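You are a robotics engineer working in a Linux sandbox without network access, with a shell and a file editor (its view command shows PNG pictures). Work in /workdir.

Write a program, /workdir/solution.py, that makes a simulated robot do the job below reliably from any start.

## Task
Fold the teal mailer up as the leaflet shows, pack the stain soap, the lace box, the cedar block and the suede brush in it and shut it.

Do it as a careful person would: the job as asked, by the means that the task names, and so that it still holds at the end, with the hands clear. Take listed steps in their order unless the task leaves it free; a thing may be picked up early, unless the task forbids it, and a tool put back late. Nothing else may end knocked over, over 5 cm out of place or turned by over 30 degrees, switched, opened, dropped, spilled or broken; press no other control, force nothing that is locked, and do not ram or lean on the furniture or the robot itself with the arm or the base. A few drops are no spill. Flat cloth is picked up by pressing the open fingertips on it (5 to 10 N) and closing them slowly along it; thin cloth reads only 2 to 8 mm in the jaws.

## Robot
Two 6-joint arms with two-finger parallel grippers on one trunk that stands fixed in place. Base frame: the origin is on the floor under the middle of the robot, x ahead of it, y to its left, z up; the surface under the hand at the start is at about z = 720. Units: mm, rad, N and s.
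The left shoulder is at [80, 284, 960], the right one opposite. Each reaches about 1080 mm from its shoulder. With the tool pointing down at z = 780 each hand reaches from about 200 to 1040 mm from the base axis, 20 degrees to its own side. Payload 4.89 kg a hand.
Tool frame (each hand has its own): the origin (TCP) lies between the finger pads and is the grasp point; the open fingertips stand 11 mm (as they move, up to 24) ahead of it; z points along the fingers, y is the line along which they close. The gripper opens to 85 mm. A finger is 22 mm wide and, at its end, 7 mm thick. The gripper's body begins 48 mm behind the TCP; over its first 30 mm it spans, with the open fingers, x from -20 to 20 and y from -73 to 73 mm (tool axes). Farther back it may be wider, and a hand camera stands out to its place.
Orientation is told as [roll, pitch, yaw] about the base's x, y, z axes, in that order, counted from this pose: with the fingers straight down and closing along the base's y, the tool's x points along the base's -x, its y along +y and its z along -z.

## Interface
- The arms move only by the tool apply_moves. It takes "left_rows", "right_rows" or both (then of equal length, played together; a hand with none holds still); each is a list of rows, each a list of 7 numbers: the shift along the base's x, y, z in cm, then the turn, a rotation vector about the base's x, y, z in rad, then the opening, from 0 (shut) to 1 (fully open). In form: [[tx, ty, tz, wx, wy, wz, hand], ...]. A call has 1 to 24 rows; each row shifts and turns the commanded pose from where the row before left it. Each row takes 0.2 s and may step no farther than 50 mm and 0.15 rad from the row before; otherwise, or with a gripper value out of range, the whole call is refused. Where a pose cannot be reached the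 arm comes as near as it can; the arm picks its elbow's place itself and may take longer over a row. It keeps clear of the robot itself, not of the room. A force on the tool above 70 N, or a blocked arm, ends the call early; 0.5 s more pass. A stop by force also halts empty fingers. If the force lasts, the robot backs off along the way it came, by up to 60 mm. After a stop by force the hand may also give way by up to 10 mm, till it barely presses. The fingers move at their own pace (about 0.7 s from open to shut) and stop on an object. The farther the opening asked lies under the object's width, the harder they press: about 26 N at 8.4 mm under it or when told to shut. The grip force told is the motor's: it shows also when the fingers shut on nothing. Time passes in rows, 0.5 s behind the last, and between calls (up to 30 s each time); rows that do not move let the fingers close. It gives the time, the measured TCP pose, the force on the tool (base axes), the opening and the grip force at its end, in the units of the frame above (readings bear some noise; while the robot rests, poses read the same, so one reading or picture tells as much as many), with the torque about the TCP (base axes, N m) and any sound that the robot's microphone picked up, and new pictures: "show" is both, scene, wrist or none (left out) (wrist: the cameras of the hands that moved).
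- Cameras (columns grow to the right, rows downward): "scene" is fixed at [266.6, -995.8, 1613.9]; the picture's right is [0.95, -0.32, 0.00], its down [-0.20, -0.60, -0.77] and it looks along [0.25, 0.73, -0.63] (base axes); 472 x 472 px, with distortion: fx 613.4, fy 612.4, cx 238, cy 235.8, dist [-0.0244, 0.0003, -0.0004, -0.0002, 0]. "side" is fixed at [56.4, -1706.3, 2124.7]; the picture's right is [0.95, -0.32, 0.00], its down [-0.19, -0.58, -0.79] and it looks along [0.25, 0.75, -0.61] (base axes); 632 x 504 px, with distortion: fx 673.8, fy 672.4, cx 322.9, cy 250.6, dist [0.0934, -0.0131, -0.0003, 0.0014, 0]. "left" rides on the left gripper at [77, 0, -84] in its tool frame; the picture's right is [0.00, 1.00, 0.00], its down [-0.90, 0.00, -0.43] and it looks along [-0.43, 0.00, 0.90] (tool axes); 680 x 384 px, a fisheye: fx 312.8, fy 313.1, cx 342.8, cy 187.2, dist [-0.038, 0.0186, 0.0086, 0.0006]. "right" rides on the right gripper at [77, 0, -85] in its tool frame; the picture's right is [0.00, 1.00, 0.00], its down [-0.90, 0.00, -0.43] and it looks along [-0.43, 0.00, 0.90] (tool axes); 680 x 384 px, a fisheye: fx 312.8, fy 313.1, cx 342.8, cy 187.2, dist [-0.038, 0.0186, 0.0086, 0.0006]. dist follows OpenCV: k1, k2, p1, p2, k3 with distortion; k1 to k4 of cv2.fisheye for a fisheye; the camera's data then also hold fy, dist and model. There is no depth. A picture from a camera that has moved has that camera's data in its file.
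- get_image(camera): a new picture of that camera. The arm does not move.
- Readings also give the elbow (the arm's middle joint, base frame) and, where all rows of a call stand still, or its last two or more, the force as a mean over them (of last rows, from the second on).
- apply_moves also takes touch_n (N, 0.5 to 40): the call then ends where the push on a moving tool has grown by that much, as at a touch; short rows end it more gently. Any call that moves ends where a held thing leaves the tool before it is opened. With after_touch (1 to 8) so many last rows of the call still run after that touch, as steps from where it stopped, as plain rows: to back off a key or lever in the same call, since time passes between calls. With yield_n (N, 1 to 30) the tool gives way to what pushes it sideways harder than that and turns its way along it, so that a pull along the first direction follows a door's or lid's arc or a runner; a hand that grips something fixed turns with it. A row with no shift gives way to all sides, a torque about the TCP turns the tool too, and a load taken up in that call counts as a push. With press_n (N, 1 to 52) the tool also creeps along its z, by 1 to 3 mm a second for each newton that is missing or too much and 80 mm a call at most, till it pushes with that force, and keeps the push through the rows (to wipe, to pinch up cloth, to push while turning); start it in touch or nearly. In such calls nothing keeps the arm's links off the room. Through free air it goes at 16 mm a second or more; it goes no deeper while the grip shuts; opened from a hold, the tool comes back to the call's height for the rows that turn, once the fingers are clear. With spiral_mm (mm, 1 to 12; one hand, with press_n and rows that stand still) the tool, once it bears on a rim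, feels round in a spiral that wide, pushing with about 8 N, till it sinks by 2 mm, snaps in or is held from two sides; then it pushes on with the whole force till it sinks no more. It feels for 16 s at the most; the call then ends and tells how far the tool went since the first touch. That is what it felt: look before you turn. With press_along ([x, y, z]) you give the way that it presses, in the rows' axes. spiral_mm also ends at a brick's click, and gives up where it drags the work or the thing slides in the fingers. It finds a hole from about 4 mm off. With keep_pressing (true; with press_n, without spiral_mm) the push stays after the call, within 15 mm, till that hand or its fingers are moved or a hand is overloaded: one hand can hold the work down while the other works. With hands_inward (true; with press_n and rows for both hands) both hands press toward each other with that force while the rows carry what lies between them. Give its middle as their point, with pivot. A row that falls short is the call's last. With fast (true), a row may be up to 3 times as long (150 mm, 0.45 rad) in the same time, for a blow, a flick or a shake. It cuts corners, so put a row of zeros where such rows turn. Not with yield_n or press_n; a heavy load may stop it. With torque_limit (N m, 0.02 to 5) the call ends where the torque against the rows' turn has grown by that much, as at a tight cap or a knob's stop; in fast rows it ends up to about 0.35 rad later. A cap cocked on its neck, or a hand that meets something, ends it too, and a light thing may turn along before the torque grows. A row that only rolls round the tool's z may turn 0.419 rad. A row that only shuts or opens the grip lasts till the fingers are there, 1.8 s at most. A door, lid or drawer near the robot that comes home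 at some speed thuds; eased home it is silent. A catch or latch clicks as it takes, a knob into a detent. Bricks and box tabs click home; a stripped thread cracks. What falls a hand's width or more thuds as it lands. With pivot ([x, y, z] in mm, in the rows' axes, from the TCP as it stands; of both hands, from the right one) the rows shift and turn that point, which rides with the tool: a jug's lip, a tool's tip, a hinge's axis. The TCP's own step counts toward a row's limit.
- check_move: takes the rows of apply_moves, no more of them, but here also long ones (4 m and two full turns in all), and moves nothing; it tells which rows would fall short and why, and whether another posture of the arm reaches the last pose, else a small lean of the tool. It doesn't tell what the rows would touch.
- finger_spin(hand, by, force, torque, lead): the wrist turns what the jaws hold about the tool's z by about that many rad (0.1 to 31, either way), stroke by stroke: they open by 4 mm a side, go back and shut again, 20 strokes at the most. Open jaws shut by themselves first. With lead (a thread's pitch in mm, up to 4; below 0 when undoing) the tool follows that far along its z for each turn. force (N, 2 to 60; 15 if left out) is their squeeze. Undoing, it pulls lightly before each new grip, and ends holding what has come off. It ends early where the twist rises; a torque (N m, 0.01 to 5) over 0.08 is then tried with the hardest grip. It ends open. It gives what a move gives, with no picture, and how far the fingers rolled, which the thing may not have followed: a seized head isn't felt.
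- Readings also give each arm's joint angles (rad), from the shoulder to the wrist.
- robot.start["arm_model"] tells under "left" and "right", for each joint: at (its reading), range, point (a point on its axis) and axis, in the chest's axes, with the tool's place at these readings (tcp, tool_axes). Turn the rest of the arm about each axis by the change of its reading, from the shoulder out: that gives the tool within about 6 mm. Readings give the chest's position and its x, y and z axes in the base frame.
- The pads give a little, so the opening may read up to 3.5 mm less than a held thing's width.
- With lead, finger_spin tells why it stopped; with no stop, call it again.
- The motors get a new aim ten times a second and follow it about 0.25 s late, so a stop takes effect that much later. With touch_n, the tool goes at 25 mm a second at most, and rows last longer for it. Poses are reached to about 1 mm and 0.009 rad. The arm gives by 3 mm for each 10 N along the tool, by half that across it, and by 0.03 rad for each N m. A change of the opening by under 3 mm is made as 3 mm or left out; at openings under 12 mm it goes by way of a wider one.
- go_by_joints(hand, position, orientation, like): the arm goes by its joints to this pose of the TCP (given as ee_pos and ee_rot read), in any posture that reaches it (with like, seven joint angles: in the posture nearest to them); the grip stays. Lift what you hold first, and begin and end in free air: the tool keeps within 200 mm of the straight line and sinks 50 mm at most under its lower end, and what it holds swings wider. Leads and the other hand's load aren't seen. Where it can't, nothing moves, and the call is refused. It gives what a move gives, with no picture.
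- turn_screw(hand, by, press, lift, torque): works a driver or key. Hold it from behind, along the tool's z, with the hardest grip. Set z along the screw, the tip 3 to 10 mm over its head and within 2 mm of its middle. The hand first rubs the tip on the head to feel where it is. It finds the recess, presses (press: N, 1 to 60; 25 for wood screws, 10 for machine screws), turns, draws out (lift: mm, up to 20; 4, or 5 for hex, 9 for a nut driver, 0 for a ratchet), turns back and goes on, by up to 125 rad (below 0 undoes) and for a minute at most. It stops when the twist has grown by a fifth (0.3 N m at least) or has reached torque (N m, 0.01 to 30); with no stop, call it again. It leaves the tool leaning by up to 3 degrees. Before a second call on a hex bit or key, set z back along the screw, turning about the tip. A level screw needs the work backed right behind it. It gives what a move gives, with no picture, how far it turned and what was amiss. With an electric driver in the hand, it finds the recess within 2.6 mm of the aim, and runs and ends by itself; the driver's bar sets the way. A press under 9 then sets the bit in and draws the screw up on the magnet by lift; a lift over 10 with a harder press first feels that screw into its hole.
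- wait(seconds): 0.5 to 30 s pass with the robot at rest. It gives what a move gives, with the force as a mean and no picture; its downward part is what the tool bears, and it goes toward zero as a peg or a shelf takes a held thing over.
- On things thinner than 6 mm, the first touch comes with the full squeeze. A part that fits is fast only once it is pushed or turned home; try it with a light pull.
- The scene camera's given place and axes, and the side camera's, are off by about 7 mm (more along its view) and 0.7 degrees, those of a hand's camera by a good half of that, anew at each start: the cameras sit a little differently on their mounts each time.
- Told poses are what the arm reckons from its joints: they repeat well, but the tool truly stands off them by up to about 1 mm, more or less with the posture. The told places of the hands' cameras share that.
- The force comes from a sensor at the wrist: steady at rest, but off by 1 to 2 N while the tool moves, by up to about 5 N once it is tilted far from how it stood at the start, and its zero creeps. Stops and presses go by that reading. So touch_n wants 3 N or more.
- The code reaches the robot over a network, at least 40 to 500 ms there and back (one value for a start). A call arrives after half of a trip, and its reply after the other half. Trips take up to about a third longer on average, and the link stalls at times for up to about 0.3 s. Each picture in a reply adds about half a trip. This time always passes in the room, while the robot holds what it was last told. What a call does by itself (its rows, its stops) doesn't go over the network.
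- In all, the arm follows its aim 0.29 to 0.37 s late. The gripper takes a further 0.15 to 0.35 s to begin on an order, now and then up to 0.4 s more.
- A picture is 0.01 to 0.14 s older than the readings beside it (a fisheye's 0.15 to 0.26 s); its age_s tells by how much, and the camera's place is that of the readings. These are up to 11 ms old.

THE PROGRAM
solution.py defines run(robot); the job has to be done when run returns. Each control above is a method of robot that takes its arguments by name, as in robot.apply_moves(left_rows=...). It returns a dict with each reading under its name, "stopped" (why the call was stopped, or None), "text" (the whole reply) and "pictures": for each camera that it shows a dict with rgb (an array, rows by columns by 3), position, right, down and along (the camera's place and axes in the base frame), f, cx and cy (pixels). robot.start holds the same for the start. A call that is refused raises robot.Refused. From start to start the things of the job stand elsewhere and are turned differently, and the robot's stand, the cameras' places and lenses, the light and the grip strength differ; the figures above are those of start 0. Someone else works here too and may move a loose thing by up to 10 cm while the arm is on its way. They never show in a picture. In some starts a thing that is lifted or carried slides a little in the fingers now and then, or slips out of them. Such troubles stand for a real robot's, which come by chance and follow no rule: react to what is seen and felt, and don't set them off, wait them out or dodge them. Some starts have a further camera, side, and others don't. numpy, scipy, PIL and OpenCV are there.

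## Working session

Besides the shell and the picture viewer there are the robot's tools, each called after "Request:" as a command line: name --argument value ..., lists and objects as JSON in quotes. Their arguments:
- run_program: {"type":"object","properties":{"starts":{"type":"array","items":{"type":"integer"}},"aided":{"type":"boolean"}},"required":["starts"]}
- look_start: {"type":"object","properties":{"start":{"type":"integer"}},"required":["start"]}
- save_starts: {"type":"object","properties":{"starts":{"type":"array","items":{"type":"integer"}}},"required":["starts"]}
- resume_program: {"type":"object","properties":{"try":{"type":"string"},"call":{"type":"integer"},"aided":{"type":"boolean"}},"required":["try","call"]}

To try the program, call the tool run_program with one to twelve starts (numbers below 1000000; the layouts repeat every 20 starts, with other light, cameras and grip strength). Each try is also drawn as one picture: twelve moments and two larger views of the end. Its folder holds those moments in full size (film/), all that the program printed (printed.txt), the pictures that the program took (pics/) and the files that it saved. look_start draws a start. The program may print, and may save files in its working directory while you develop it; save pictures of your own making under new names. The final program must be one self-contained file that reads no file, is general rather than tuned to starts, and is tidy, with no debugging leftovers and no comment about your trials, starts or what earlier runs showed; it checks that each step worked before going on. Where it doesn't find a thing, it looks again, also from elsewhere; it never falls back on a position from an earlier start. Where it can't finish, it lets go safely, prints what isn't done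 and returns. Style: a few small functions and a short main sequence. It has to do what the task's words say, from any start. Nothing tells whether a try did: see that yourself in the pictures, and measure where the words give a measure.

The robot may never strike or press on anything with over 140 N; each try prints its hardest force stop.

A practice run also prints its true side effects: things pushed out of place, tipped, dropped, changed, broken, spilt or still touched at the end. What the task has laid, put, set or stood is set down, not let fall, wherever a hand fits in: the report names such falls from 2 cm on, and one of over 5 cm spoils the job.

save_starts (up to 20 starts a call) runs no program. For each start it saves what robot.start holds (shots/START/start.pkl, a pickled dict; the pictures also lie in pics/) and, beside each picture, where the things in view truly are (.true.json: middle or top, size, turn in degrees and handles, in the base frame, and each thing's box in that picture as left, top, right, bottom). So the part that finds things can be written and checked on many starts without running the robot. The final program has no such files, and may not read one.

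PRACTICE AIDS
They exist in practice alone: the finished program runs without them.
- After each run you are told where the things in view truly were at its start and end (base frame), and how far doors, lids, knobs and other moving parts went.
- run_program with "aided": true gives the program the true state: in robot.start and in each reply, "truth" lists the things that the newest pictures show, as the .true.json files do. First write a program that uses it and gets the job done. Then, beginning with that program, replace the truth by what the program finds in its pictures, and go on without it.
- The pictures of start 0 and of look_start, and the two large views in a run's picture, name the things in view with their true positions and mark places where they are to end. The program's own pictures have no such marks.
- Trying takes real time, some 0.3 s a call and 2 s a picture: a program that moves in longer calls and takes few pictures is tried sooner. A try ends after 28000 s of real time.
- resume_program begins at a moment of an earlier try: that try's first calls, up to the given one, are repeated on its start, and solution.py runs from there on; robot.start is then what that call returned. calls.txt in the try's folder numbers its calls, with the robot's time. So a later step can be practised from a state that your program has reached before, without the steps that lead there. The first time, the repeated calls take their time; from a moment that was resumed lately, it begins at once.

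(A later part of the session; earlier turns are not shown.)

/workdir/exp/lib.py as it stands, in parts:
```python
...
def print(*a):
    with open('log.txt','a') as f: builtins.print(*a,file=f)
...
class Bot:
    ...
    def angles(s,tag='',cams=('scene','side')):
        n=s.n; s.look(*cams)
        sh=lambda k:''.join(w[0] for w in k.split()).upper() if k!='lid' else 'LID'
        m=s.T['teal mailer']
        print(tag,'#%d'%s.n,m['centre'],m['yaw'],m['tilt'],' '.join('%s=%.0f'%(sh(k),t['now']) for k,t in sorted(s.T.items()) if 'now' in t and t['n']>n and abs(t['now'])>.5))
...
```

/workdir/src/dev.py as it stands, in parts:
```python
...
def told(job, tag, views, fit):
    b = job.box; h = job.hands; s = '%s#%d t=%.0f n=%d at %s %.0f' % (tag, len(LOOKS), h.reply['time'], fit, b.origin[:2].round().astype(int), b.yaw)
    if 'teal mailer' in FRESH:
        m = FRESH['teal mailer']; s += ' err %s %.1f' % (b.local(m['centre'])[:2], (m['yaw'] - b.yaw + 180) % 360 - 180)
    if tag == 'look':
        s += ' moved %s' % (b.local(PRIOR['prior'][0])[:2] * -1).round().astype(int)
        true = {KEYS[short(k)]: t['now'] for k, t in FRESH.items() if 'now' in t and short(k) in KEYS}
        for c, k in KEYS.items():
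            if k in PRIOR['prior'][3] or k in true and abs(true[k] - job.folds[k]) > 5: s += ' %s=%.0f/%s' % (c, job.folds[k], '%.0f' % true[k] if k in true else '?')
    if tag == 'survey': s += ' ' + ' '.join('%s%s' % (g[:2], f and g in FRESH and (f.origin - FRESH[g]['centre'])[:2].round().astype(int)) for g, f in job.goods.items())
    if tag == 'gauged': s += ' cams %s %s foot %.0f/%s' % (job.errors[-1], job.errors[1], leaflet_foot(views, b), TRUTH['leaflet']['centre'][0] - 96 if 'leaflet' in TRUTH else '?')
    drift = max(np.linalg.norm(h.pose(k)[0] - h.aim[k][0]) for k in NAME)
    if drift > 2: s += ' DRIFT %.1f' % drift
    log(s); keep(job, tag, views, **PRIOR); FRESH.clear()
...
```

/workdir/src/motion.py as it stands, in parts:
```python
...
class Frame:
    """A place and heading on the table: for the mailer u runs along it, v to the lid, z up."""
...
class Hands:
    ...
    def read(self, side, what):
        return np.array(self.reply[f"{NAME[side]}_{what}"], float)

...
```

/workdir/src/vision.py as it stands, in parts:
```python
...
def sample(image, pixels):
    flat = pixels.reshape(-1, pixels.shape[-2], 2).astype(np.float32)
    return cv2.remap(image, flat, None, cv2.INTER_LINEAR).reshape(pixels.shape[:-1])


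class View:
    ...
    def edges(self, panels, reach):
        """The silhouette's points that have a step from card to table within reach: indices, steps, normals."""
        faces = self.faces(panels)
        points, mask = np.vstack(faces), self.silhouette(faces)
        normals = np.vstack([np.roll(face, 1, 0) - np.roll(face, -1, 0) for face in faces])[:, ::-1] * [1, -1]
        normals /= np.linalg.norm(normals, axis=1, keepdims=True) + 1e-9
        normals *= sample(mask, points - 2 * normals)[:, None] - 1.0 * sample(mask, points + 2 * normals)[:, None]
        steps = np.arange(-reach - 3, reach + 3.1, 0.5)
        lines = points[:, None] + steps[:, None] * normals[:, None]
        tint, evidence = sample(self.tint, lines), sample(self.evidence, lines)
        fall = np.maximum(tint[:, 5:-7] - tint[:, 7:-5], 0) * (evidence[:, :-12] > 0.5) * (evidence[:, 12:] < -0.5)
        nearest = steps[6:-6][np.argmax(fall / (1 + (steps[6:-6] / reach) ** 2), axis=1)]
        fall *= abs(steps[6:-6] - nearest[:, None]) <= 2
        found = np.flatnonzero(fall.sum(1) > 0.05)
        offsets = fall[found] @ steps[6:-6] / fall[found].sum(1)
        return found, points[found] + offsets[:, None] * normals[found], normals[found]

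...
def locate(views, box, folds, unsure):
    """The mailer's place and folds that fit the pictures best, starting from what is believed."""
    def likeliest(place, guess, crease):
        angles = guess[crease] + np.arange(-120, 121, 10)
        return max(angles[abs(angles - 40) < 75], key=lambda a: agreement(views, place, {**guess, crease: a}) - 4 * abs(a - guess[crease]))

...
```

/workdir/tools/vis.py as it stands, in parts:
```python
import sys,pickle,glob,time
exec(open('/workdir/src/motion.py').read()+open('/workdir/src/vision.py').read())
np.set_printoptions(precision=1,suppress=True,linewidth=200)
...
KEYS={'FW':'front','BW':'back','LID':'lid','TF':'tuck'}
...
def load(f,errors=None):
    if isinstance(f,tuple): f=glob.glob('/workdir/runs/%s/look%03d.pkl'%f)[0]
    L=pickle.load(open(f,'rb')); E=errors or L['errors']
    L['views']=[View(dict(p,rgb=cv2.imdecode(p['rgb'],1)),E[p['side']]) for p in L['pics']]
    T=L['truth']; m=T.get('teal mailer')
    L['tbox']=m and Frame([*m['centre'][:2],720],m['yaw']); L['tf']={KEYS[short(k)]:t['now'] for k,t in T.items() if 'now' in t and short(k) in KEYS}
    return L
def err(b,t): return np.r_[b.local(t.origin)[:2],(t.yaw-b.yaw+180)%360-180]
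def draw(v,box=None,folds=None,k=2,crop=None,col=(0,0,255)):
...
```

```bash
cd /workdir && G='look|survey|gauged|FAIL|STOP' W=220 ./lg 035
```

```text
== 035_start1
survey#0 t=2 n=451 at [373 -124] -70 err [0.6 4.6] -0.4 st[-3 0] la[-4 1] ce[-4 0] su[-10 -9]
gauged#1 t=8 n=1590 at [377 -124] -70 err [-0.7 0.1] -0.4 cams [-4.8 4.7 3.8 0.3 0.3 0 ] [3.3 3.9 -0.4 -0.2 -0.4 0.1] foot 716/?
look#2 t=58 n=454 at [378 -124] -70 err [0.7 0.3] -0.1 moved [1 -1] FW=79/79
look#3 t=70 n=491 at [359 -153] -90 err [0.6 0.8] -0.3 moved [-1 0]
look#4 t=123 n=486 at [359 -152] -90 err [-0.3 0.7] -0.3 moved [-1 0] BW=55/? TF=23/?
look#5 t=162 n=472 at [358 -151] -90 err [-0.3 1.7] -0.3 moved [-1 -1] BW=80/?
look#6 t=175 n=633 at [472 -154] -90 err [0.2 3.3] 0.0 moved [0 -2]
look#7 t=213 n=599 at [473 -152] -90 err [-0.1 2.4] 0.2 moved [-2 1] RFE=91/92 RBE=91/87
look#8 t=251 n=533 at [473 -153] -90 err [0 1.6] 0.0 moved [1 1] LFE=92/91 LBE=90/89
 STOP t=288 stopped in row 5 (right hand): the force on the tool passed its limit at 70 N (the reading
 FAILED stopped in row 5 (right hand): the force on the tool passed its limit t=290 |l [-93 27 45] F[-3 1 1] g13 |r [34 1 7] F[10 -1 49] g22 
look#9 t=295 n=451 at [473 -181] -86 err [-0.6 1.2] -0.6 moved [28 -2] LFE=92/87 LOW=40/28 LIW=14/75
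 FAILED the tabs did not click in t=375 |l [-95 32 30] F[-2 0 0] g14 |r [30 -2 7] F[-2 -6 44] g22 
look#10 t=381 n=438 at [474 -183] -86 err [-0.6 0.3] 0.2 moved [2 1] LOW=21/? LWT=0/12 LIW=100/93
 STOP t=448 stopped in row 3 (left hand): the force on the tool passed its limit at 89 N (the readings
 FAILED stopped in row 3 (left hand): the force on the tool passed its limit a t=450 |l [-88 35 10] F[-3 1 3] g14 |r [31 -1 7] F[1 -4 49] g21 
look#11 t=456 n=481 at [471 -187] -84 err [-0.5 1.1] -0.0 moved [4 -3] LOW=13/10 LWT=0/8 LIW=99/93
 STOP t=522 stopped in row 3 (left hand): the force on the tool passed its limit at 87 N (the readings
 FAILED stopped in row 3 (left hand): the force on the tool passed its limit a t=524 |l [-89 36 10] F[-3 0 2] g14 |r [30 -1 7] F[-4 -4 50] g21 
look#12 t=530 n=454 at [470 -190] -83 err [0.5 0.6] 0.4 moved [3 -1] LOW=12/10 LWT=0/7 LIW=99/93
 FAILED the tabs did not click in t=605 |l [-93 32 30] F[-1 0 -1] g14 |r [30 -3 7] F[-3 -5 42] g21 
look#13 t=612 n=415 at [471 -192] -83 err [-0.3 0.1] 0.3 moved [3 0] LOW=13/10 LIW=86/83
Not finished: the step 'side wall' does not work.
== 035_start14
survey#0 t=2 n=457 at [483 28] -178 err [-0.9 -1.7] 0.6 st[-2 0] la[-3 -1] ce[-3 -1] su[-7 0]
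gauged#1 t=10 n=1602 at [483 30] -177 err [-1 -0.1] 0.4 cams [5.6 1.8 8.9 0.2 -0.5 -0 ] [-0.1 -0.6 5.5 -0.2 0.3 -0.2] foot 770/?
look#2 t=65 n=499 at [483 27] -178 err [-2.2 -0.4] -0.3 moved [0 2] FW=80/80
look#3 t=84 n=623 at [410 -88] -90 err [0.5 1.5] -0.3 moved [-2 -3]
look#4 t=142 n=626 at [410 -86] -90 err [0.1 1.7] -0.1 moved [-2 -1] BW=52/? TF=21/?
look#5 t=185 n=585 at [410 -85] -90 err [0.3 1.9] -0.1 moved [-1 0] BW=79/?
look#6 t=199 n=639 at [527 -89] -90 err [0.2 1.5] -0.2 moved [0 -1]
look#7 t=240 n=626 at [527 -88] -90 err [0.3 1 ] -0.3 moved [-1 1] RFE=92/92 RBE=91/89 DRIFT 2.0
look#8 t=279 n=596 at [528 -88] -90 err [-0.4 1.2] -0.2 moved [1 1] LFE=71/91 LBE=92/89 DRIFT 2.3
look#9 t=320 n=590 at [528 -89] -90 err [0.5 0.9] -0.1 moved [1 0] LFE=88/95 LBE=96/93 DRIFT 2.1
 STOP t=363 stopped in row 4 (left hand): the force on the tool passed its limit at 77 N (the readings
 FAILED stopped in row 4 (left hand): the force on the tool passed its limit a t=365 |l [-102 35 58] F[-2 1 2] g16 |r [34 0 7] F[14 -5 52] g22 
look#10 t=372 n=456 at [524 -122] -85 err [-0.5 -0.7] 0.0 moved [32 -7] LFE=88/83 LOW=32/31 LIW=32/67
 FAILED the tabs did not click in t=470 |l [-95 32 30] F[0 1 1] g14 |r [31 -1 6] F[-1 -4 43] g23 
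look#11 t=477 n=430 at [522 -122] -84 err [-0 0.2] 0.0 moved [-1 -2] LOW=13/10 LWT=0/12 LIW=103/93
 STOP t=526 stopped in row 6 (left hand): the force on the tool passed its limit at 77 N (the readings
 FAILED stopped in row 6 (left hand): the force on the tool passed its limit a t=528 |l [-90 35 10] F[-1 1 4] g14 |r [31 -1 7] F[0 -6 49] g22 
look#12 t=534 n=437 at [520 -126] -82 err [0 0] 0.3 moved [4 -2] LFE=88/95 LOW=13/? LWT=0/8 LIW=98/93
 STOP t=586 stopped in row 4 (left hand): the force on the tool passed its limit at 76 N (the readings
 FAILED stopped in row 4 (left hand): the force on the tool passed its limit a t=588 |l [-90 35 10] F[-1 1 5] g14 |r [30 -2 7] F[-2 -9 50] g22 
look#13 t=594 n=435 at [521 -128] -82 err [-0.4 0.5] 0.1 moved [3 0] LFE=88/95 LOW=12/10 LWT=0/7 LIW=98/93
 STOP t=644 stopped in row 4 (left hand): the force on the tool passed its limit at 76 N (the readings
 FAILED stopped in row 4 (left hand): the force on the tool passed its limit a t=646 |l [-89 34 10] F[0 1 5] g14 |r [31 -1 7] F[-2 -4 50] g21 
look#14 t=652 n=431 at [521 -132] -82 err [0.4 -0 ] -0.1 moved [3 0] LFE=88/95 LOW=12/? LWT=0/7 LIW=98/93
Not finished: the step 'side wall' does not work.
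== 035_start15
survey#0 t=2 n=295 at [400 -113] -213 err [-4.9 -3.6] 0.4 st[-8 2] la[2 -6] ce[2 -5] su[-11 0]
gauged#1 t=9 n=1426 at [405 -115] -213 err [0.5 -1.7] 0.2 cams [2 -0.8 -2.9 0.3 0.4 -0.3] [2.2 1.4 2.6 -0.5 -0.5 -0.1] foot 716/?
look#2 t=58 n=528 at [406 -116] -214 err [-0 -0.5] -0.4 moved [-1 1] FW=82/80
look#3 t=77 n=513 at [363 -225] -90 err [-0 0.7] -0.1 moved [0 0]
look#4 t=133 n=495 at [363 -223] -90 err [-1.1 -0 ] 0.1 moved [-2 0] BW=54/? TF=23/?
look#5 t=172 n=503 at [363 -221] -90 err [-1.4 -0.1] 0.2 moved [-2 0] BW=81/?
look#6 t=187 n=710 at [477 -224] -90 err [-1.3 1.7] -0.1 moved [0 -1]
look#7 t=226 n=691 at [478 -223] -90 err [-1.1 1.5] -0.2 moved [-1 0] RFE=87/91 RBE=90/88
look#8 t=264 n=631 at [478 -224] -90 err [-0.8 1.2] -0.1 moved [1 0] LFE=76/90 LBE=90/89
look#9 t=303 n=647 at [479 -225] -90 err [-1.2 0.5] 0.1 moved [1 1] LFE=87/94 LBE=94/94 DRIFT 2.0
 STOP t=341 stopped in row 4 (left hand): the force on the tool passed its limit at 74 N (the readings
 FAILED stopped in row 4 (left hand): the force on the tool passed its limit a t=342 |l [-101 34 59] F[-2 -1 3] g16 |r [35 0 7] F[10 -1 48] g22 
look#10 t=348 n=417 at [474 -253] -85 err [0 0.3] -0.3 moved [27 -7] LOW=35/31 LIW=26/66
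 FAILED the tabs did not click in t=439 |l [-94 33 31] F[-1 0 2] g14 |r [30 -3 7] F[-4 -4 45] g21 
look#11 t=445 n=450 at [474 -256] -84 err [-0.9 0.3] 0.4 moved [3 0] LFE=87/92 LOW=13/? LWT=0/12 LIW=103/93
 STOP t=517 stopped in row 4 (left hand): the force on the tool passed its limit at 76 N (the readings
 FAILED stopped in row 4 (left hand): the force on the tool passed its limit a t=518 |l [-89 35 11] F[-2 1 5] g14 |r [31 -1 7] F[-5 -4 47] g21 
look#12 t=524 n=449 at [472 -259] -83 err [-0.5 0.7] 0.0 moved [2 -2] LFE=87/94 LOW=13/10 LWT=0/8 LIW=98/93
 STOP t=593 stopped in row 4 (left hand): the force on the tool passed its limit at 77 N (the readings
 FAILED stopped in row 4 (left hand): the force on the tool passed its limit a t=594 |l [-89 35 10] F[-1 1 5] g14 |r [31 -2 7] F[-2 -6 50] g22 
look#13 t=600 n=431 at [471 -261] -81 err [-1 0.6] 0.4 moved [2 -2] LFE=87/94 LOW=13/10 LWT=0/8 LIW=99/93
 STOP t=644 stopped in row 6 (left hand): the force on the tool passed its limit at 72 N (the readings
 FAILED stopped in row 6 (left hand): the force on the tool passed its limit a t=646 |l [-89 34 11] F[-2 0 4] g14 |r [31 -2 7] F[-3 -4 51] g22 
look#14 t=652 n=426 at [470 -263] -81 err [-0.3 0.6] 0.2 moved [2 0] LFE=87/94 LOW=13/10 LWT=0/7 LIW=98/93
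Not finished: the step 'side wall' does not work.
== 035_start2
survey#0 t=3 n=293 at [333 -190] -124 err [-0 2.1] -0.3 st[2 0] la[-4 -4] ce[4 -3] su[-4 -3]
gauged#1 t=11 n=1596 at [334 -192] -124 err [-0.8 0.1] -0.2 cams [-0.1 1 -9.5 0.1 0 0.2] [-0.6 4.1 1.7 0.2 -0.1 0.1] foot 633/?
look#2 t=65 n=485 at [335 -194] -124 err [-0.7 1.3] 0.0 moved [1 0] FW=80/81
<run_path>.Failed: a place is out of reach
== 035_start4
survey#0 t=2 n=468 at [426 -73] -84 err [-2 4.6] -0.1 st[-6 -6] la[-7 -1] ce[-7 -2] su[-9 -7]
gauged#1 t=7 n=1528 at [430 -71] -84 err [-0.2 0.4] -0.2 cams [-5.1 2.2 5.6 -0 0.4 0.3] [2.8 5.7 4.1 0.2 0.1 -0.1] foot 801/?
look#2 t=57 n=521 at [434 -74] -84 err [0.5 0.7] 0.3 moved [3 1] FW=81/77
<run_path>.Failed: a place is out of reach
== 035_start6
survey#0 t=2 n=391 at [639 -178] -93 err [-1.8 2 ] -0.1 st[-5 -9] la[-9 -2] ce[-10 -3] su[-1 -10]
gauged#1 t=7 n=1519 at [640 -175] -92 err [0.7 1.3] -1.0 cams [-6.3 1.4 5.3 0.1 0.5 -0.6] [0.1 6.1 -2.1 0.5 0.2 -0.9] foot 971/?
 FAILED the panel slipped off the fingers t=33 |l [-22 -120 19] F[0 0 0] g0 |r [-9 38 6] F[0 -4 40] g23 24:0
look#2 t=39 n=560 at [644 -176] -92 err [1 2] -0.6 moved [0 1] FW=-0/0
look#3 t=93 n=660 at [648 -179] -93 err [0.7 2.6] -1.0 moved [3 -1] FW=79/79
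look#4 t=105 n=542 at [537 -214] -89 err [1.1 2.9] -0.7 moved [-1 -3]
look#5 t=161 n=495 at [536 -212] -90 err [0.9 2.5] -0.4 moved [-2 -2] BW=53/? TF=27/?
look#6 t=200 n=490 at [536 -210] -90 err [0.8 2.9] -1.2 moved [-2 0] BW=80/?
look#7 t=236 n=498 at [535 -208] -90 err [1.9 3.8] -1.3 moved [-2 -1] RFE=119/91 RBE=92/87
look#8 t=278 n=520 at [535 -210] -90 err [0.9 3.9] -1.2 moved [2 0] LFE=88/93 LBE=89/88 RFE=119/91
 STOP t=313 stopped in row 5 (left hand): the force on the tool passed its limit at 74 N (the readings
 FAILED stopped in row 5 (left hand): the force on the tool passed its limit a t=315 |l [-103 33 56] F[-3 -1 1] g16 |r [35 1 6] F[12 -3 51] g23 
look#9 t=322 n=370 at [536 -242] -85 err [2.2 0.4] -0.0 moved [32 -1] LFE=88/79 LOW=31/31 LIW=34/64 RFE=119/91
 STOP t=345 stopped in row 4 (left hand): the force on the tool passed its limit at 74 N (the readings
 FAILED stopped in row 4 (left hand): the force on the tool passed its limit a t=347 |l [-97 35 63] F[-2 1 2] g14 |r [31 -1 7] F[-2 -5 50] g21 
look#10 t=353 n=388 at [532 -252] -82 err [1.3 0.3] -0.2 moved [9 -5] LFE=88/93 LOW=35/33 LIW=66/68 RFE=119/91 DRIFT 2.4
 FAILED the tabs did not click in t=436 |l [-95 31 30] F[0 1 2] g14 |r [32 -2 7] F[-3 -6 44] g21 
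look#11 t=442 n=421 at [532 -255] -81 err [1.3 1.1] -0.9 moved [3 -1] LOW=14/? LWT=0/12 LIW=102/93 RFE=119/91
 STOP t=507 stopped in row 5 (left hand): the force on the tool passed its limit at 75 N (the readings
 FAILED stopped in row 5 (left hand): the force on the tool passed its limit a t=508 |l [-87 34 10] F[1 2 4] g11 |r [31 0 7] F[-6 -4 52] g20 
look#12 t=516 n=366 at [528 -258] -79 err [2.8 1.1] -0.3 moved [3 -4] LFE=88/93 LOW=14/? LWT=0/8 LIW=102/93 RFE=119/91
 FAILED the tabs did not click in t=596 |l [-96 32 30] F[-1 1 0] g14 |r [30 -2 7] F[-6 -5 44] g21 
look#13 t=603 n=371 at [527 -262] -78 err [1.6 2.4] -0.9 moved [3 -2] LFE=88/93 LOW=12/? LIW=96/93 RFE=119/91
Not finished: the step 'side wall' does not work.
```

View /workdir/runs/038_start14/film.png

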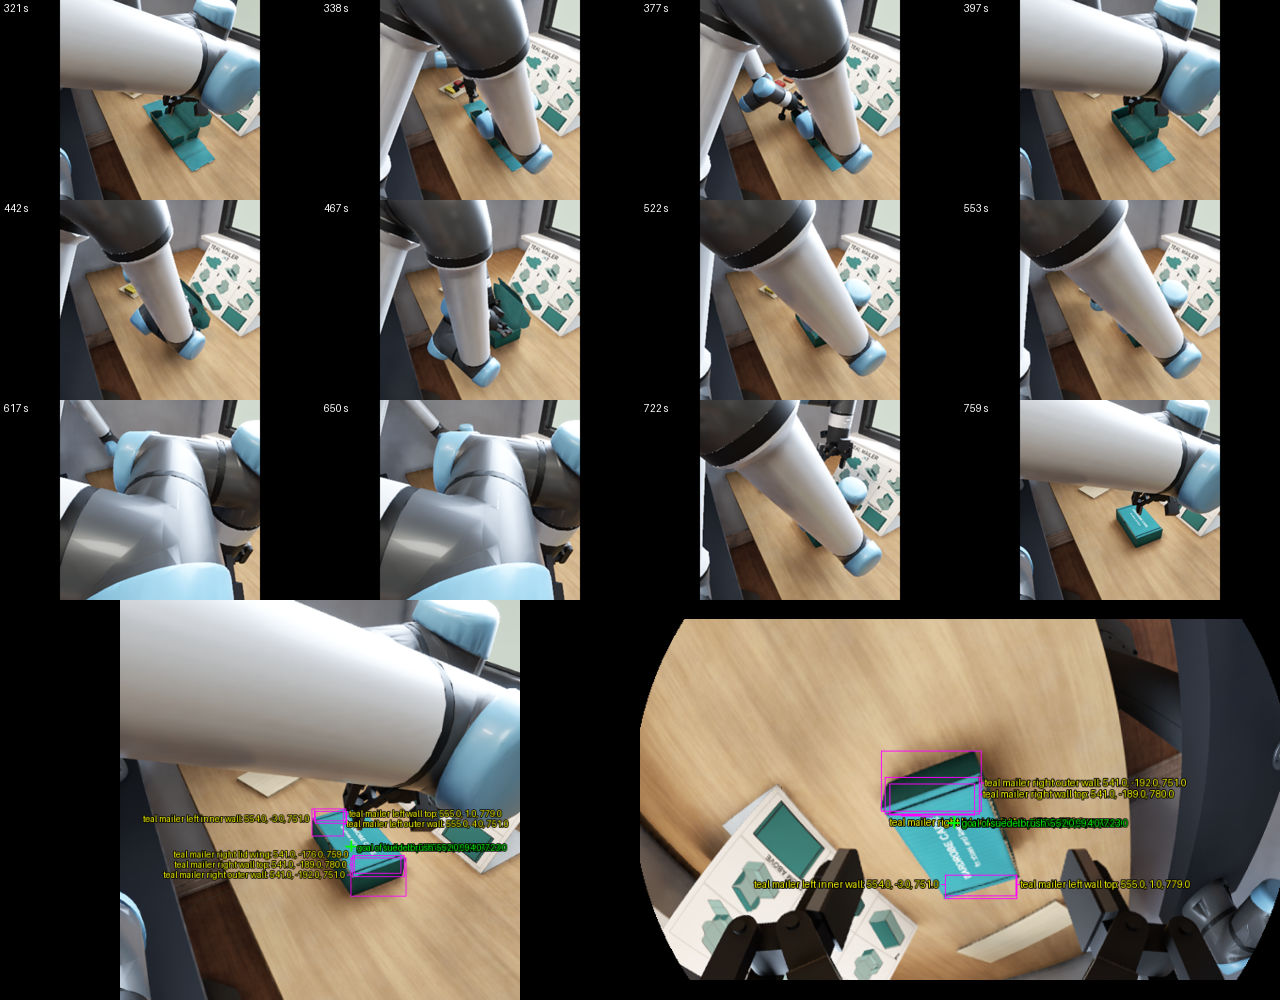

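```bash
cd /workdir && cat > tools/v1.py <<'E'
exec(open('/workdir/tools/vis.py').read())
ims=[]
for n in (0,3,22):
    L=load(('038*',n)); b=Frame(*L['box'])
    ims.append(np.hstack([draw(v,b,L['folds'],1) for v in L['views'][:2]]))
cv2.imwrite('out/a.png',np.vstack(ims))
E
python3 tools/v1.py
```

```text
(no output)
```

View /workdir/out/a.png

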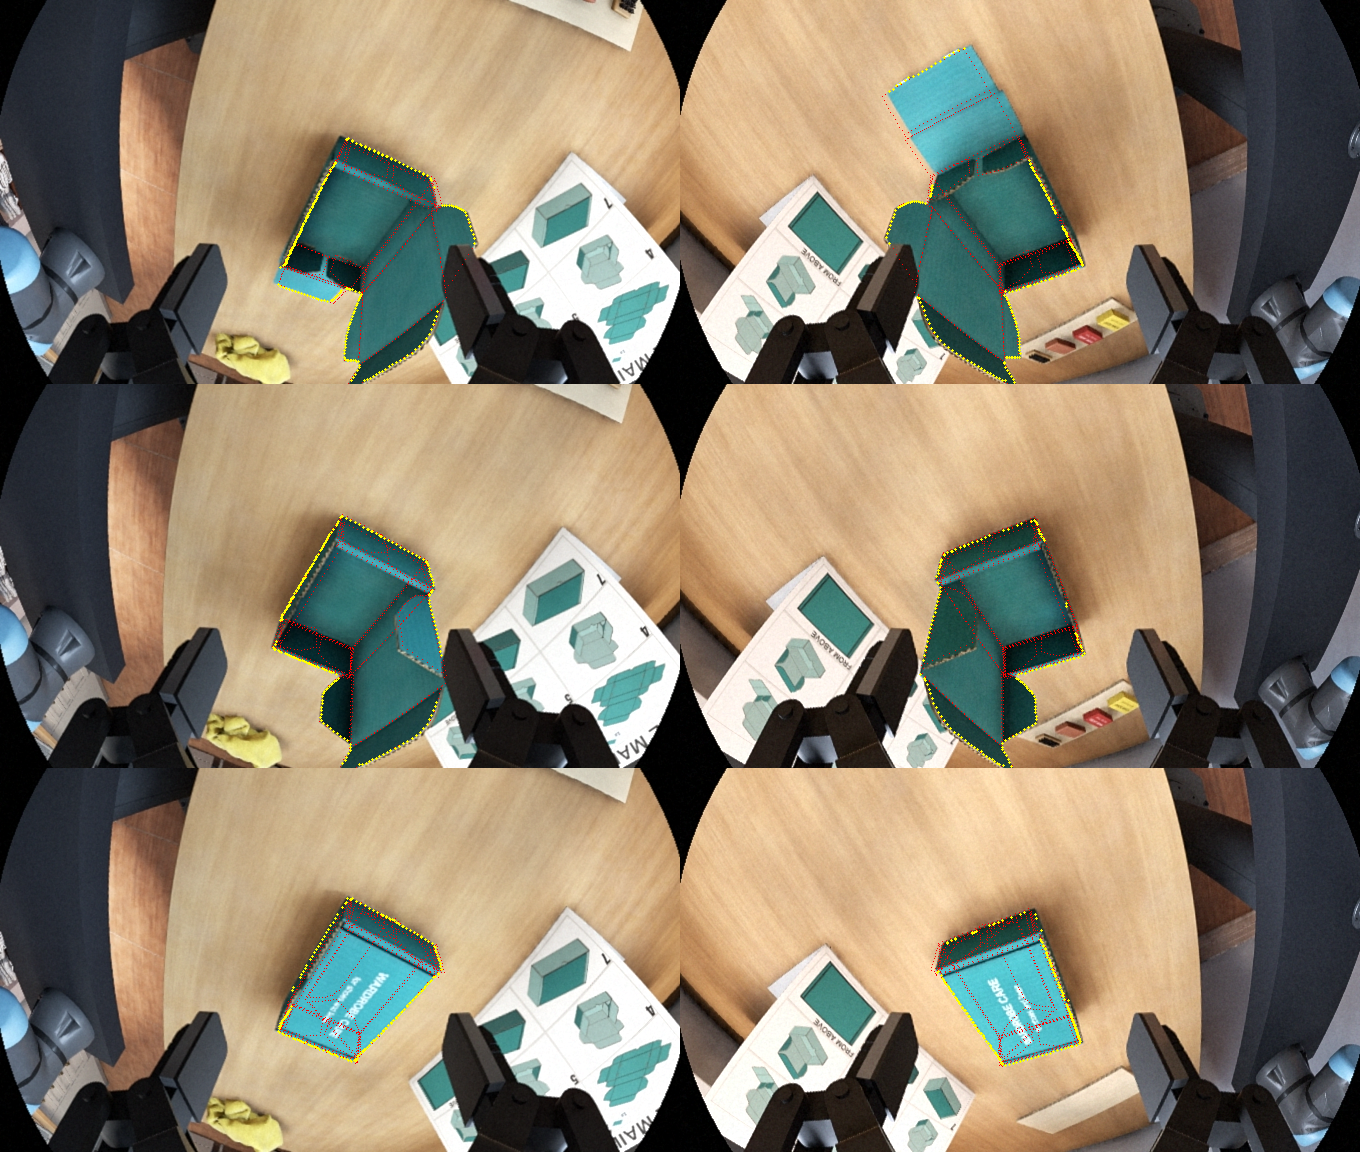

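```bash
cd /workdir && cp src/vision.py src/vision_v3.py && cp src/job.py src/job_v3.py && cp src/lid.py src/lid_v3.py && cp src/motion.py src/motion_v3.py && python3 - <<'E'
s=open('src/vision.py').read()
old=s[s.index("        steps = np.arange(-reach - 3"):s.index("        return found, points[found]")]
new='''        steps = np.arange(-reach, reach + 0.1, 0.5)

        def probe(image, beyond):
            return sample(image, points[:, None] + (steps[:, None] + beyond) * normals[:, None])

        fall = np.maximum(probe(self.tint, -0.5) - probe(self.tint, 0.5), 0)
        for beyond in -3, 3, 7:
            fall *= probe(self.evidence, beyond) * np.sign(beyond) < -0.5
        nearest = steps[np.argmax(fall / (1 + (steps / reach) ** 2), axis=1)]
        fall *= abs(steps - nearest[:, None]) <= 2
        found = np.flatnonzero(fall.sum(1) > 0.05)
        offsets = fall[found] @ steps / fall[found].sum(1)
'''
s=s.replace(old,new)
s=s.replace("return max(angles[abs(angles - 40) < 75]","return max(angles[abs(angles - 35) < 68]")
open('src/vision.py','w').write(s)
E
cat > tools/v2.py <<'E'
exec(open('/workdir/tools/vis.py').read())
import sys
for pat in sys.argv[1:]:
  for f in sorted(glob.glob('runs/%s/look*.pkl'%pat)):
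    L=pickle.load(open(f,'rb'))
    if L['tag']!='look': continue
    L=load(f); o,y,folds,unsure=L['prior']; t=time.time()
    b,fo,n=locate(L['views'],Frame(o,y),folds,unsure)
    s=f[5:].replace('/look',' ')[:-4]+' n=%d'%n
    if L['tbox']: s+=' err %s was %s'%(err(b,L['tbox']),err(Frame(*L['box']),L['tbox']))
    for c,k in KEYS.items():
        if k in unsure or k in L['tf'] and abs(L['tf'][k]-fo[k])>5: s+=' %s=%.0f/%s'%(c,fo[k],'%.0f'%L['tf'][k] if k in L['tf'] else '?')
    print(s, 'F%.0f B%.0f L%.0f'%(fo['front'],fo['back'],fo['lid']),'%.1fs'%(time.time()-t))
E
python3 tools/v2.py '038*' 035_start6 | cut -c1-200
```

```text
038_start14 000 n=376 err [-0.1 -0.3 -0.1] was [-0.2 -9.6  0.1] LOW=90/90 LWT=85/93 LIW=95/87 F93 B88 L1 1.0s
038_start14 001 n=300 err [-0.4  0.3  0.3] was [ -0.4 -10.7   0.2] LWT=85/93 ROW=90/90 F95 B89 L-1 1.0s
038_start14 002 n=335 err [ 0.3 -9.6  0.2] was [ -0.1 -10.5   0.2] LID=-10/-1 LWT=85/93 RLW=94/100 F85 B98 L-10 1.0s
038_start14 003 n=272 err [-0.4  0.2 -0.2] was [-0.5  0.1 -0. ] LLW=90/93 LWT=85/92 F99 B91 L-4 1.0s
038_start14 004 n=269 err [ 0.4 -1.7  0.6] was [ 0.2 -1.2  0.5] TF=65/66 LWT=85/92 F97 B91 L-18 0.9s
038_start14 021 n=264 err [ 0.2 -1.4  0.4] was [ 0.2 -1.1  0.5] LWT=85/92 LIW=95/87 F97 B88 L-13 0.8s
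038_start14 022 n=311 err [-0.2 -0.6  0.4] was [-0.4 -5.6 -0.2] LID=148/? LBE=96/90 LWT=85/92 LIW=95/87 RLW=95/104 F98 B91 L148 0.9s
035_start6 002 n=544 err [ 1.   2.  -0.6] was [ 1.   2.  -0.6] FW=-0/0 F-0 B-1 L2 0.9s
035_start6 003 n=631 err [ 0.7  2.8 -1. ] was [ 0.7  2.6 -1. ] FW=79/79 F79 B-1 L2 0.8s
035_start6 004 n=503 err [ 1.1  2.9 -0.7] was [ 1.1  2.9 -0.7] F79 B-1 L2 0.7s
035_start6 005 n=457 err [ 0.9  2.4 -0.4] was [ 0.9  2.5 -0.4] BW=54/? TF=27/? F78 B54 L1 0.9s
035_start6 006 n=458 err [ 0.8  2.9 -1.2] was [ 0.8  2.9 -1.2] BW=81/? F78 B81 L3 0.8s
035_start6 007 n=465 err [ 1.9  3.7 -1.3] was [ 1.9  3.8 -1.3] RFE=121/91 RBE=91/87 F79 B81 L3 1.1s
035_start6 008 n=498 err [ 1.   3.7 -1.1] was [ 0.9  3.9 -1.2] LFE=87/93 LBE=89/88 RFE=119/91 F80 B81 L4 1.0s
035_start6 009 n=300 err [ 2.   1.6 -0.3] was [ 2.2  0.4 -0. ] LFE=88/79 LOW=30/31 LIW=35/64 RFE=119/91 F76 B83 L-1 1.1s
035_start6 010 n=356 err [ 1.2  1.  -0.3] was [ 1.3  0.3 -0.2] LFE=88/93 LOW=35/33 LIW=67/68 RFE=119/91 F77 B81 L-0 1.2s
035_start6 011 n=379 err [ 1.3  1.6 -0.9] was [ 1.3  1.1 -0.9] LOW=14/? LWT=0/12 LIW=102/93 RFE=119/91 F76 B81 L0 1.2s
035_start6 012 n=390 err [ 2.2  2.5 -0.6] was [ 2.8  1.1 -0.3] LFE=88/93 LOW=13/? LWT=0/8 LIW=99/93 RFE=119/91 F78 B79 L2 1.0s
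035_start6 013 n=358 err [ 1.5  2.7 -0.9] was [ 1.6  2.4 -0.9] LFE=88/93 LOW=12/? LIW=96/93 RFE=119/91 F78 B80 L2 1.1s
```

```bash
cd /workdir && cat sim/u2.py && ls sim && time python3 sim/u2.py 2>&1 | tail -40
```

```text
from full import *
G,r=make(0,load='st_side_wall-1',views={k:[(0,0,(-120,0,60),1.4)] for k in('raised','roll','palm')}); j=job(G,r); G['ONLY']=('LIW','LOW','LWT','RIW','ROW','RWT'); h=j.hands
am=r.apply_moves
def one(left_rows=None,right_rows=None,**k):
    if r.tag.startswith('peeled') and left_rows and not right_rows:
        for row in left_rows:
            h.reply=o=am(left_rows=[row],**k); t=r.tag; G['dbg'](j,t)
        return o
    return am(left_rows,right_rows,**k)
r.apply_moves=one
try: j.side_wall(-1)
finally: finish(r)
arm.py
fake.py
full.py
go.py
mk2.py
mk3.py
mk4.py
r
s1.pkl
s2.pkl
s3.pkl
s4.pkl
s5.pkl
s6.pkl
st_back_wall.pkl
st_ears-1.pkl
st_ears1.pkl
st_front_wall.pkl
st_lift_lid.pkl
st_shut_lid.pkl
st_side_wall-1.pkl
st_side_wall1.pkl
st_tuck_flap.pkl
st_wing-1.pkl
st_wing1.pkl
t1.py
t2.py
t3.py
t4.py
t5.py
t6.py
u1.py
u2.py
  pushed low -0.6 t=199 |l [-221    0    0] F[-11   1   3] g0 |r [30 -4  8] F[ 2  0 42] g20 |box [ 0.5 -0. ] 0.0 
  peeled     t=205 |l [-237    0   44] F[0 0 0] g0 |r [30 -4  7] F[ 2  0 42] g20 |box [ 1.1 -0. ] -0.0 LIW=25 24:18 62:17
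  peeled     t=206 |l [-239    0   30] F[0 0 0] g0 |r [30 -4  8] F[ 2  0 42] g20 |box [ 1. -0.] -0.0 LIW=25
  peeled     t=206 |l [-240    0   18] F[0 0 0] g0 |r [30 -4  8] F[ 2  0 42] g20 |box [ 1. -0.] -0.0 LIW=25
  peeled     t=207 |l [-241    1    5] F[0 0 0] g0 |r [30 -4  8] F[ 2  0 42] g20 |box [ 1. -0.] -0.0 LIW=25
  peeled     t=208 |l [-219    0    5] F[0 0 0] g0 |r [30 -4  8] F[ 1  0 42] g20 |box [ 1. -0.] -0.0 LIW=25
  peeled     t=208 |l [-218    0    5] F[-1  0  0] g0 |r [30 -4  8] F[ 1  0 42] g20 |box [ 1. -0.] -0.0 LIW=25 LWT=2
  peeled     t=209 |l [-215    0    9] F[-2  0  0] g0 |r [30 -4  8] F[ 1  0 42] g20 |box [ 1. -0.] -0.0 LIW=26 LOW=2 LWT=3
  peeled     t=210 |l [-213    0   13] F[-1  0  0] g0 |r [30 -4  8] F[ 1  0 42] g20 |box [ 1. -0.] -0.0 LIW=29 LOW=3 LWT=4
  peeled     t=211 |l [-211    0   17] F[-1  0  0] g0 |r [30 -4  8] F[ 1  0 42] g20 |box [ 1. -0.] -0.0 LIW=31 LOW=3 LWT=4
  peeled     t=211 |l [-208    1   21] F[-1  0  0] g0 |r [30 -4  8] F[ 1  0 42] g20 |box [ 1. -0.] -0.0 LIW=34 LOW=4 LWT=5
  peeled     t=212 |l [-202    0   33] F[-1  0 -1] g3 |r [30 -4  8] F[ 1  0 42] g20 |box [ 1. -0.] -0.0 LIW=39 LOW=11 LWT=6
  peeled     t=213 |l [-193    1   45] F[-1  0 -1] g6 |r [30 -4  8] F[ 1  0 42] g20 |box [ 1. -0.] -0.0 LIW=43 LOW=17 LWT=6
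  peeled     t=213 |l [-185    1   54] F[-2  0  0] g9 |r [30 -4  8] F[ 1  0 42] g20 |box [1. 0.] -0.0 LIW=46 LOW=24 LWT=7
  peeled     t=214 |l [-177    3   62] F[-2  0  0] g12 |r [30 -4  8] F[ 1  0 42] g20 |box [1.1 0. ] -0.0 LIW=47 LOW=30 LWT=7
  peeled     t=215 |l [-167    5   68] F[-2  0  1] g15 |r [30 -4  8] F[ 1  0 42] g20 |box [1.1 0. ] -0.0 LIW=51 LOW=37 LWT=8
  peeled     t=215 |l [-157    7   74] F[-2 -1  1] g23 |r [30 -4  8] F[ 1  0 42] g20 |box [1.1 0. ] -0.0 LIW=52 LOW=46 LWT=8
  peeled     t=216 |l [-146   12   77] F[-2 -1  2] g31 |r [30 -4  8] F[ 1  0 42] g20 |box [1.1 0.1] -0.0 LIW=53 LOW=56 LWT=9
  peeled     t=217 |l [-136   15   77] F[-2 -1  3] g39 |r [30 -4  8] F[ 1  0 42] g20 |box [1.1 0.1] -0.1 LIW=55 LOW=65 LWT=10
  peeled     t=218 |l [-125   20   76] F[-1 -1  5] g47 |r [30 -4  8] F[ 1  0 42] g20 |box [1.1 0.1] -0.1 LIW=57 LOW=76 LWT=12
  peeled     t=218 |l [-116   26   72] F[-1 -1  5] g55 |r [30 -4  8] F[ 1  0 42] g20 |box [1.1 0.1] -0.1 LIW=58 LOW=85 LWT=22
  raised     t=218 |l [-116   26   72] F[-1 -1  5] g55 |r [30 -4  8] F[ 1  0 42] g20 |box [1.1 0.1] -0.1 LIW=58 LOW=85 LWT=22
  roll       t=225 |l [-87  25  37] F[27  0 14] g27 |r [29 -4  8] F[-7  0 42] g20 |box [-0.4  0.1] 0.1 LIW=112 LOW=89 LWT=37
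  palm       t=232 |l [-95  32  13] F[-1  0 37] g15 |r [29 -3  8] F[-5  3 42] g20 |box [-1.8  2.4] -1.3 LIW=85 LOW=89 LWT=91
   NOTE t=233 click, click
  seat       t=233 |l [-96  32  13] F[-10   0  36] g10 |r [29 -3  8] F[-3  2 42] g20 |box [-1.5  2.4] -1.4 LIW=90 LOW=90 LWT=91 CLICK
  HIT ('roll', 'left wall top', 'left palm') 32.5
  HIT ('roll', 'left outer wall', 'left alink') 5.3
  HIT ('palm', 'left wall top', 'left palm') 26.6
  HIT ('palm', 'left outer wall', 'left alink') 1.3
  HIT ('seat', 'left wall top', 'left palm') 26.9
real	0m5.753s
user	0m5.748s
sys	0m0.095s
```

```bash
cd /workdir && cat > tools/v3.py <<'E'
exec(open('/workdir/tools/vis.py').read())
for n in range(0,5):
    L=load(('038*',n)); print({k:round(v) for k,v in L['tf'].items() if isinstance(k,str)})
ims=[]
for f in ('325','347','369','392'):
    ims.append(cv2.imread(glob.glob('runs/038*/pics/%s_left.png'%f)[0]))
for n in (19,20):
    ims.append(load(('038*',n))['views'][0].camera['rgb'][...,::-1])
cv2.imwrite('out/a.png',np.vstack([np.hstack(ims[i:i+2]) for i in (0,2,4)]))
E
python3 tools/v3.py
```

```text
{'tuck': 24, 'lid': 2}
{'tuck': 24}
{'tuck': 24, 'lid': -1}
{'tuck': 24, 'lid': -1}
{'tuck': 66}
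```

View /workdir/out/a.png

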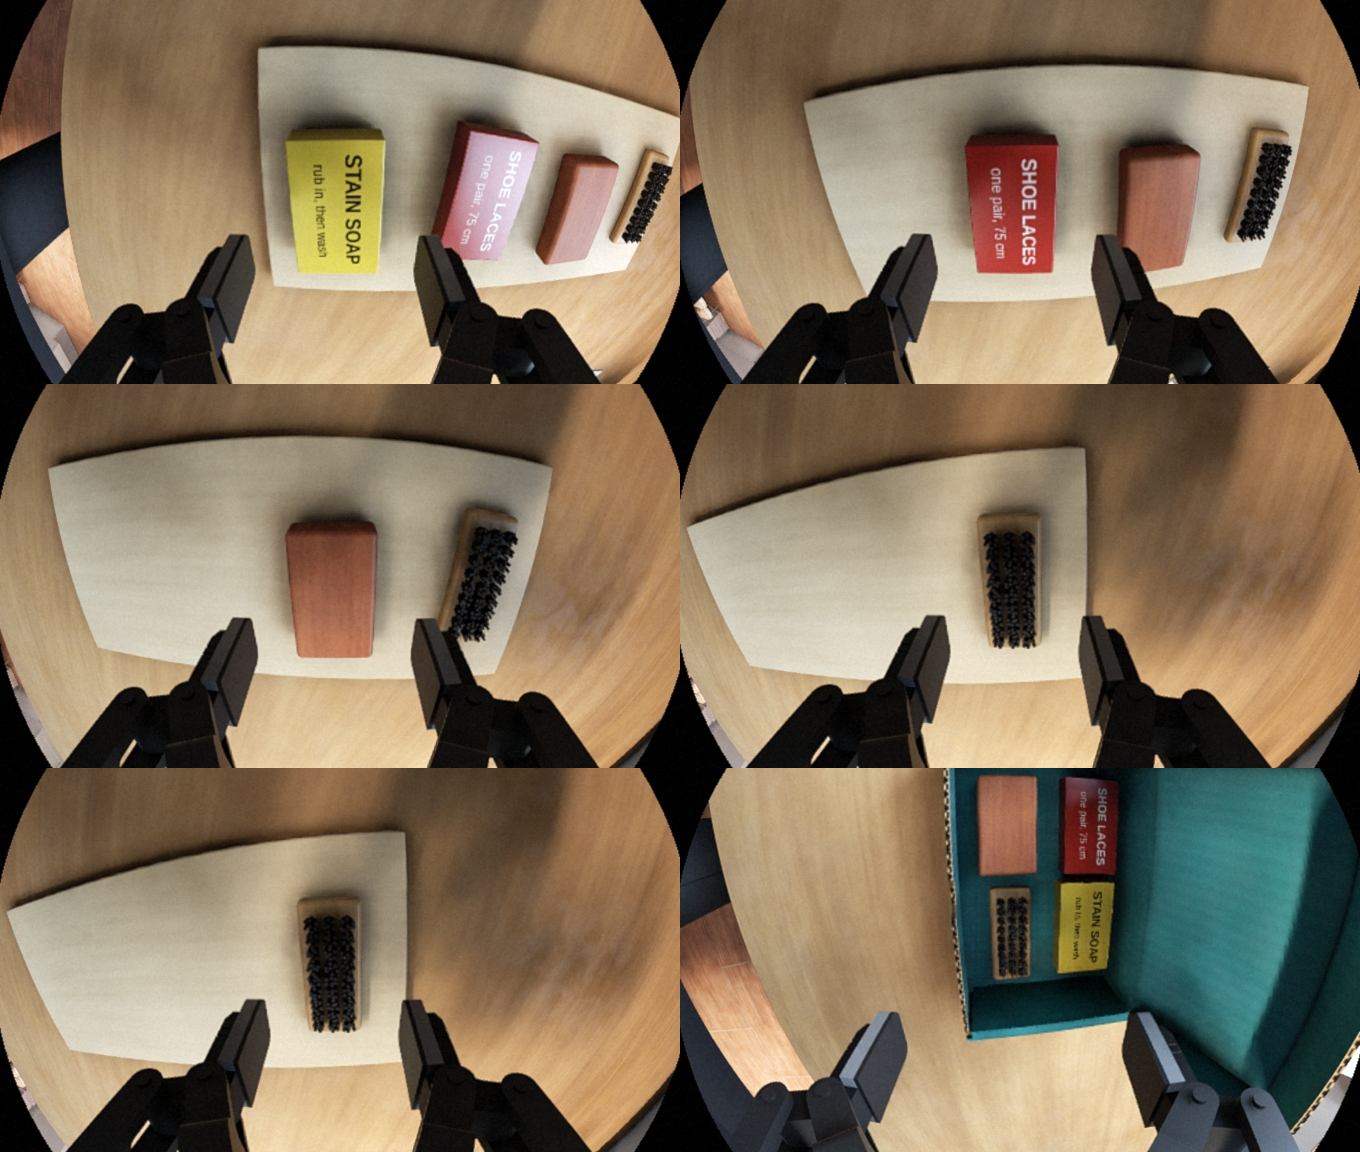

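```bash
cd /workdir && ls runs/038*/pics | tr '\n' ' '; awk '$2>583 && $2<588' runs/038*/calls.txt | cut -c1-100
```

```text
177_right.json 177_right.png 192_right.json 192_right.png 193_left.json 193_left.png 197_right.json 197_right.png 198_left.json 198_left.png 206_right.json 206_right.png 207_left.json 207_left.png 223_left.json 223_left.png 225_right.json 225_right.png 247_right.json 247_right.png 248_left.json 248_left.png 252_right.json 252_right.png 253_left.json 253_left.png 257_right.json 257_right.png 258_left.json 258_left.png 272_left.json 272_left.png 273_right.json 273_right.png 287_left.json 287_left.png 288_right.json 288_right.png 301_left.json 301_left.png 302_right.json 302_right.png 316_left.json 316_left.png 317_right.json 317_right.png 321_left.json 321_left.png 323_left.json 323_left.png 325_left.json 325_left.png 332_left.json 332_left.png 339_left.json 339_left.png 343_left.json 343_left.png 345_left.json 345_left.png 347_left.json 347_left.png 354_left.json 354_left.png 361_left.json 361_left.png 365_left.json 365_left.png 367_left.json 367_left.png 369_left.json 369_left.png 376_left.json 376_left.png 383_left.json 383_left.png 387_left.json 387_left.png 389_left.json 389_left.png 392_left.json 392_left.png 398_left.json 398_left.png 405_left.json 405_left.png 407_left.json 407_left.png 408_right.json 408_right.png 431_left.json 431_left.png 432_right.json 432_right.png 284 584.1 s apply_moves
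285 586.5 s apply_moves
286 586.8 s get_image
```

```bash
cd /workdir && cat > tools/v3.py <<'E'
exec(open('/workdir/tools/vis.py').read())
ims=[]
for f in ('332','354','376','398'):
    ims.append(cv2.imread(glob.glob('runs/038*/pics/%s_left.png'%f)[0]))
cv2.imwrite('out/a.png',np.vstack([np.hstack(ims[i:i+2]) for i in (0,2)]))
E
python3 tools/v3.py
```

```text
(no output)
```

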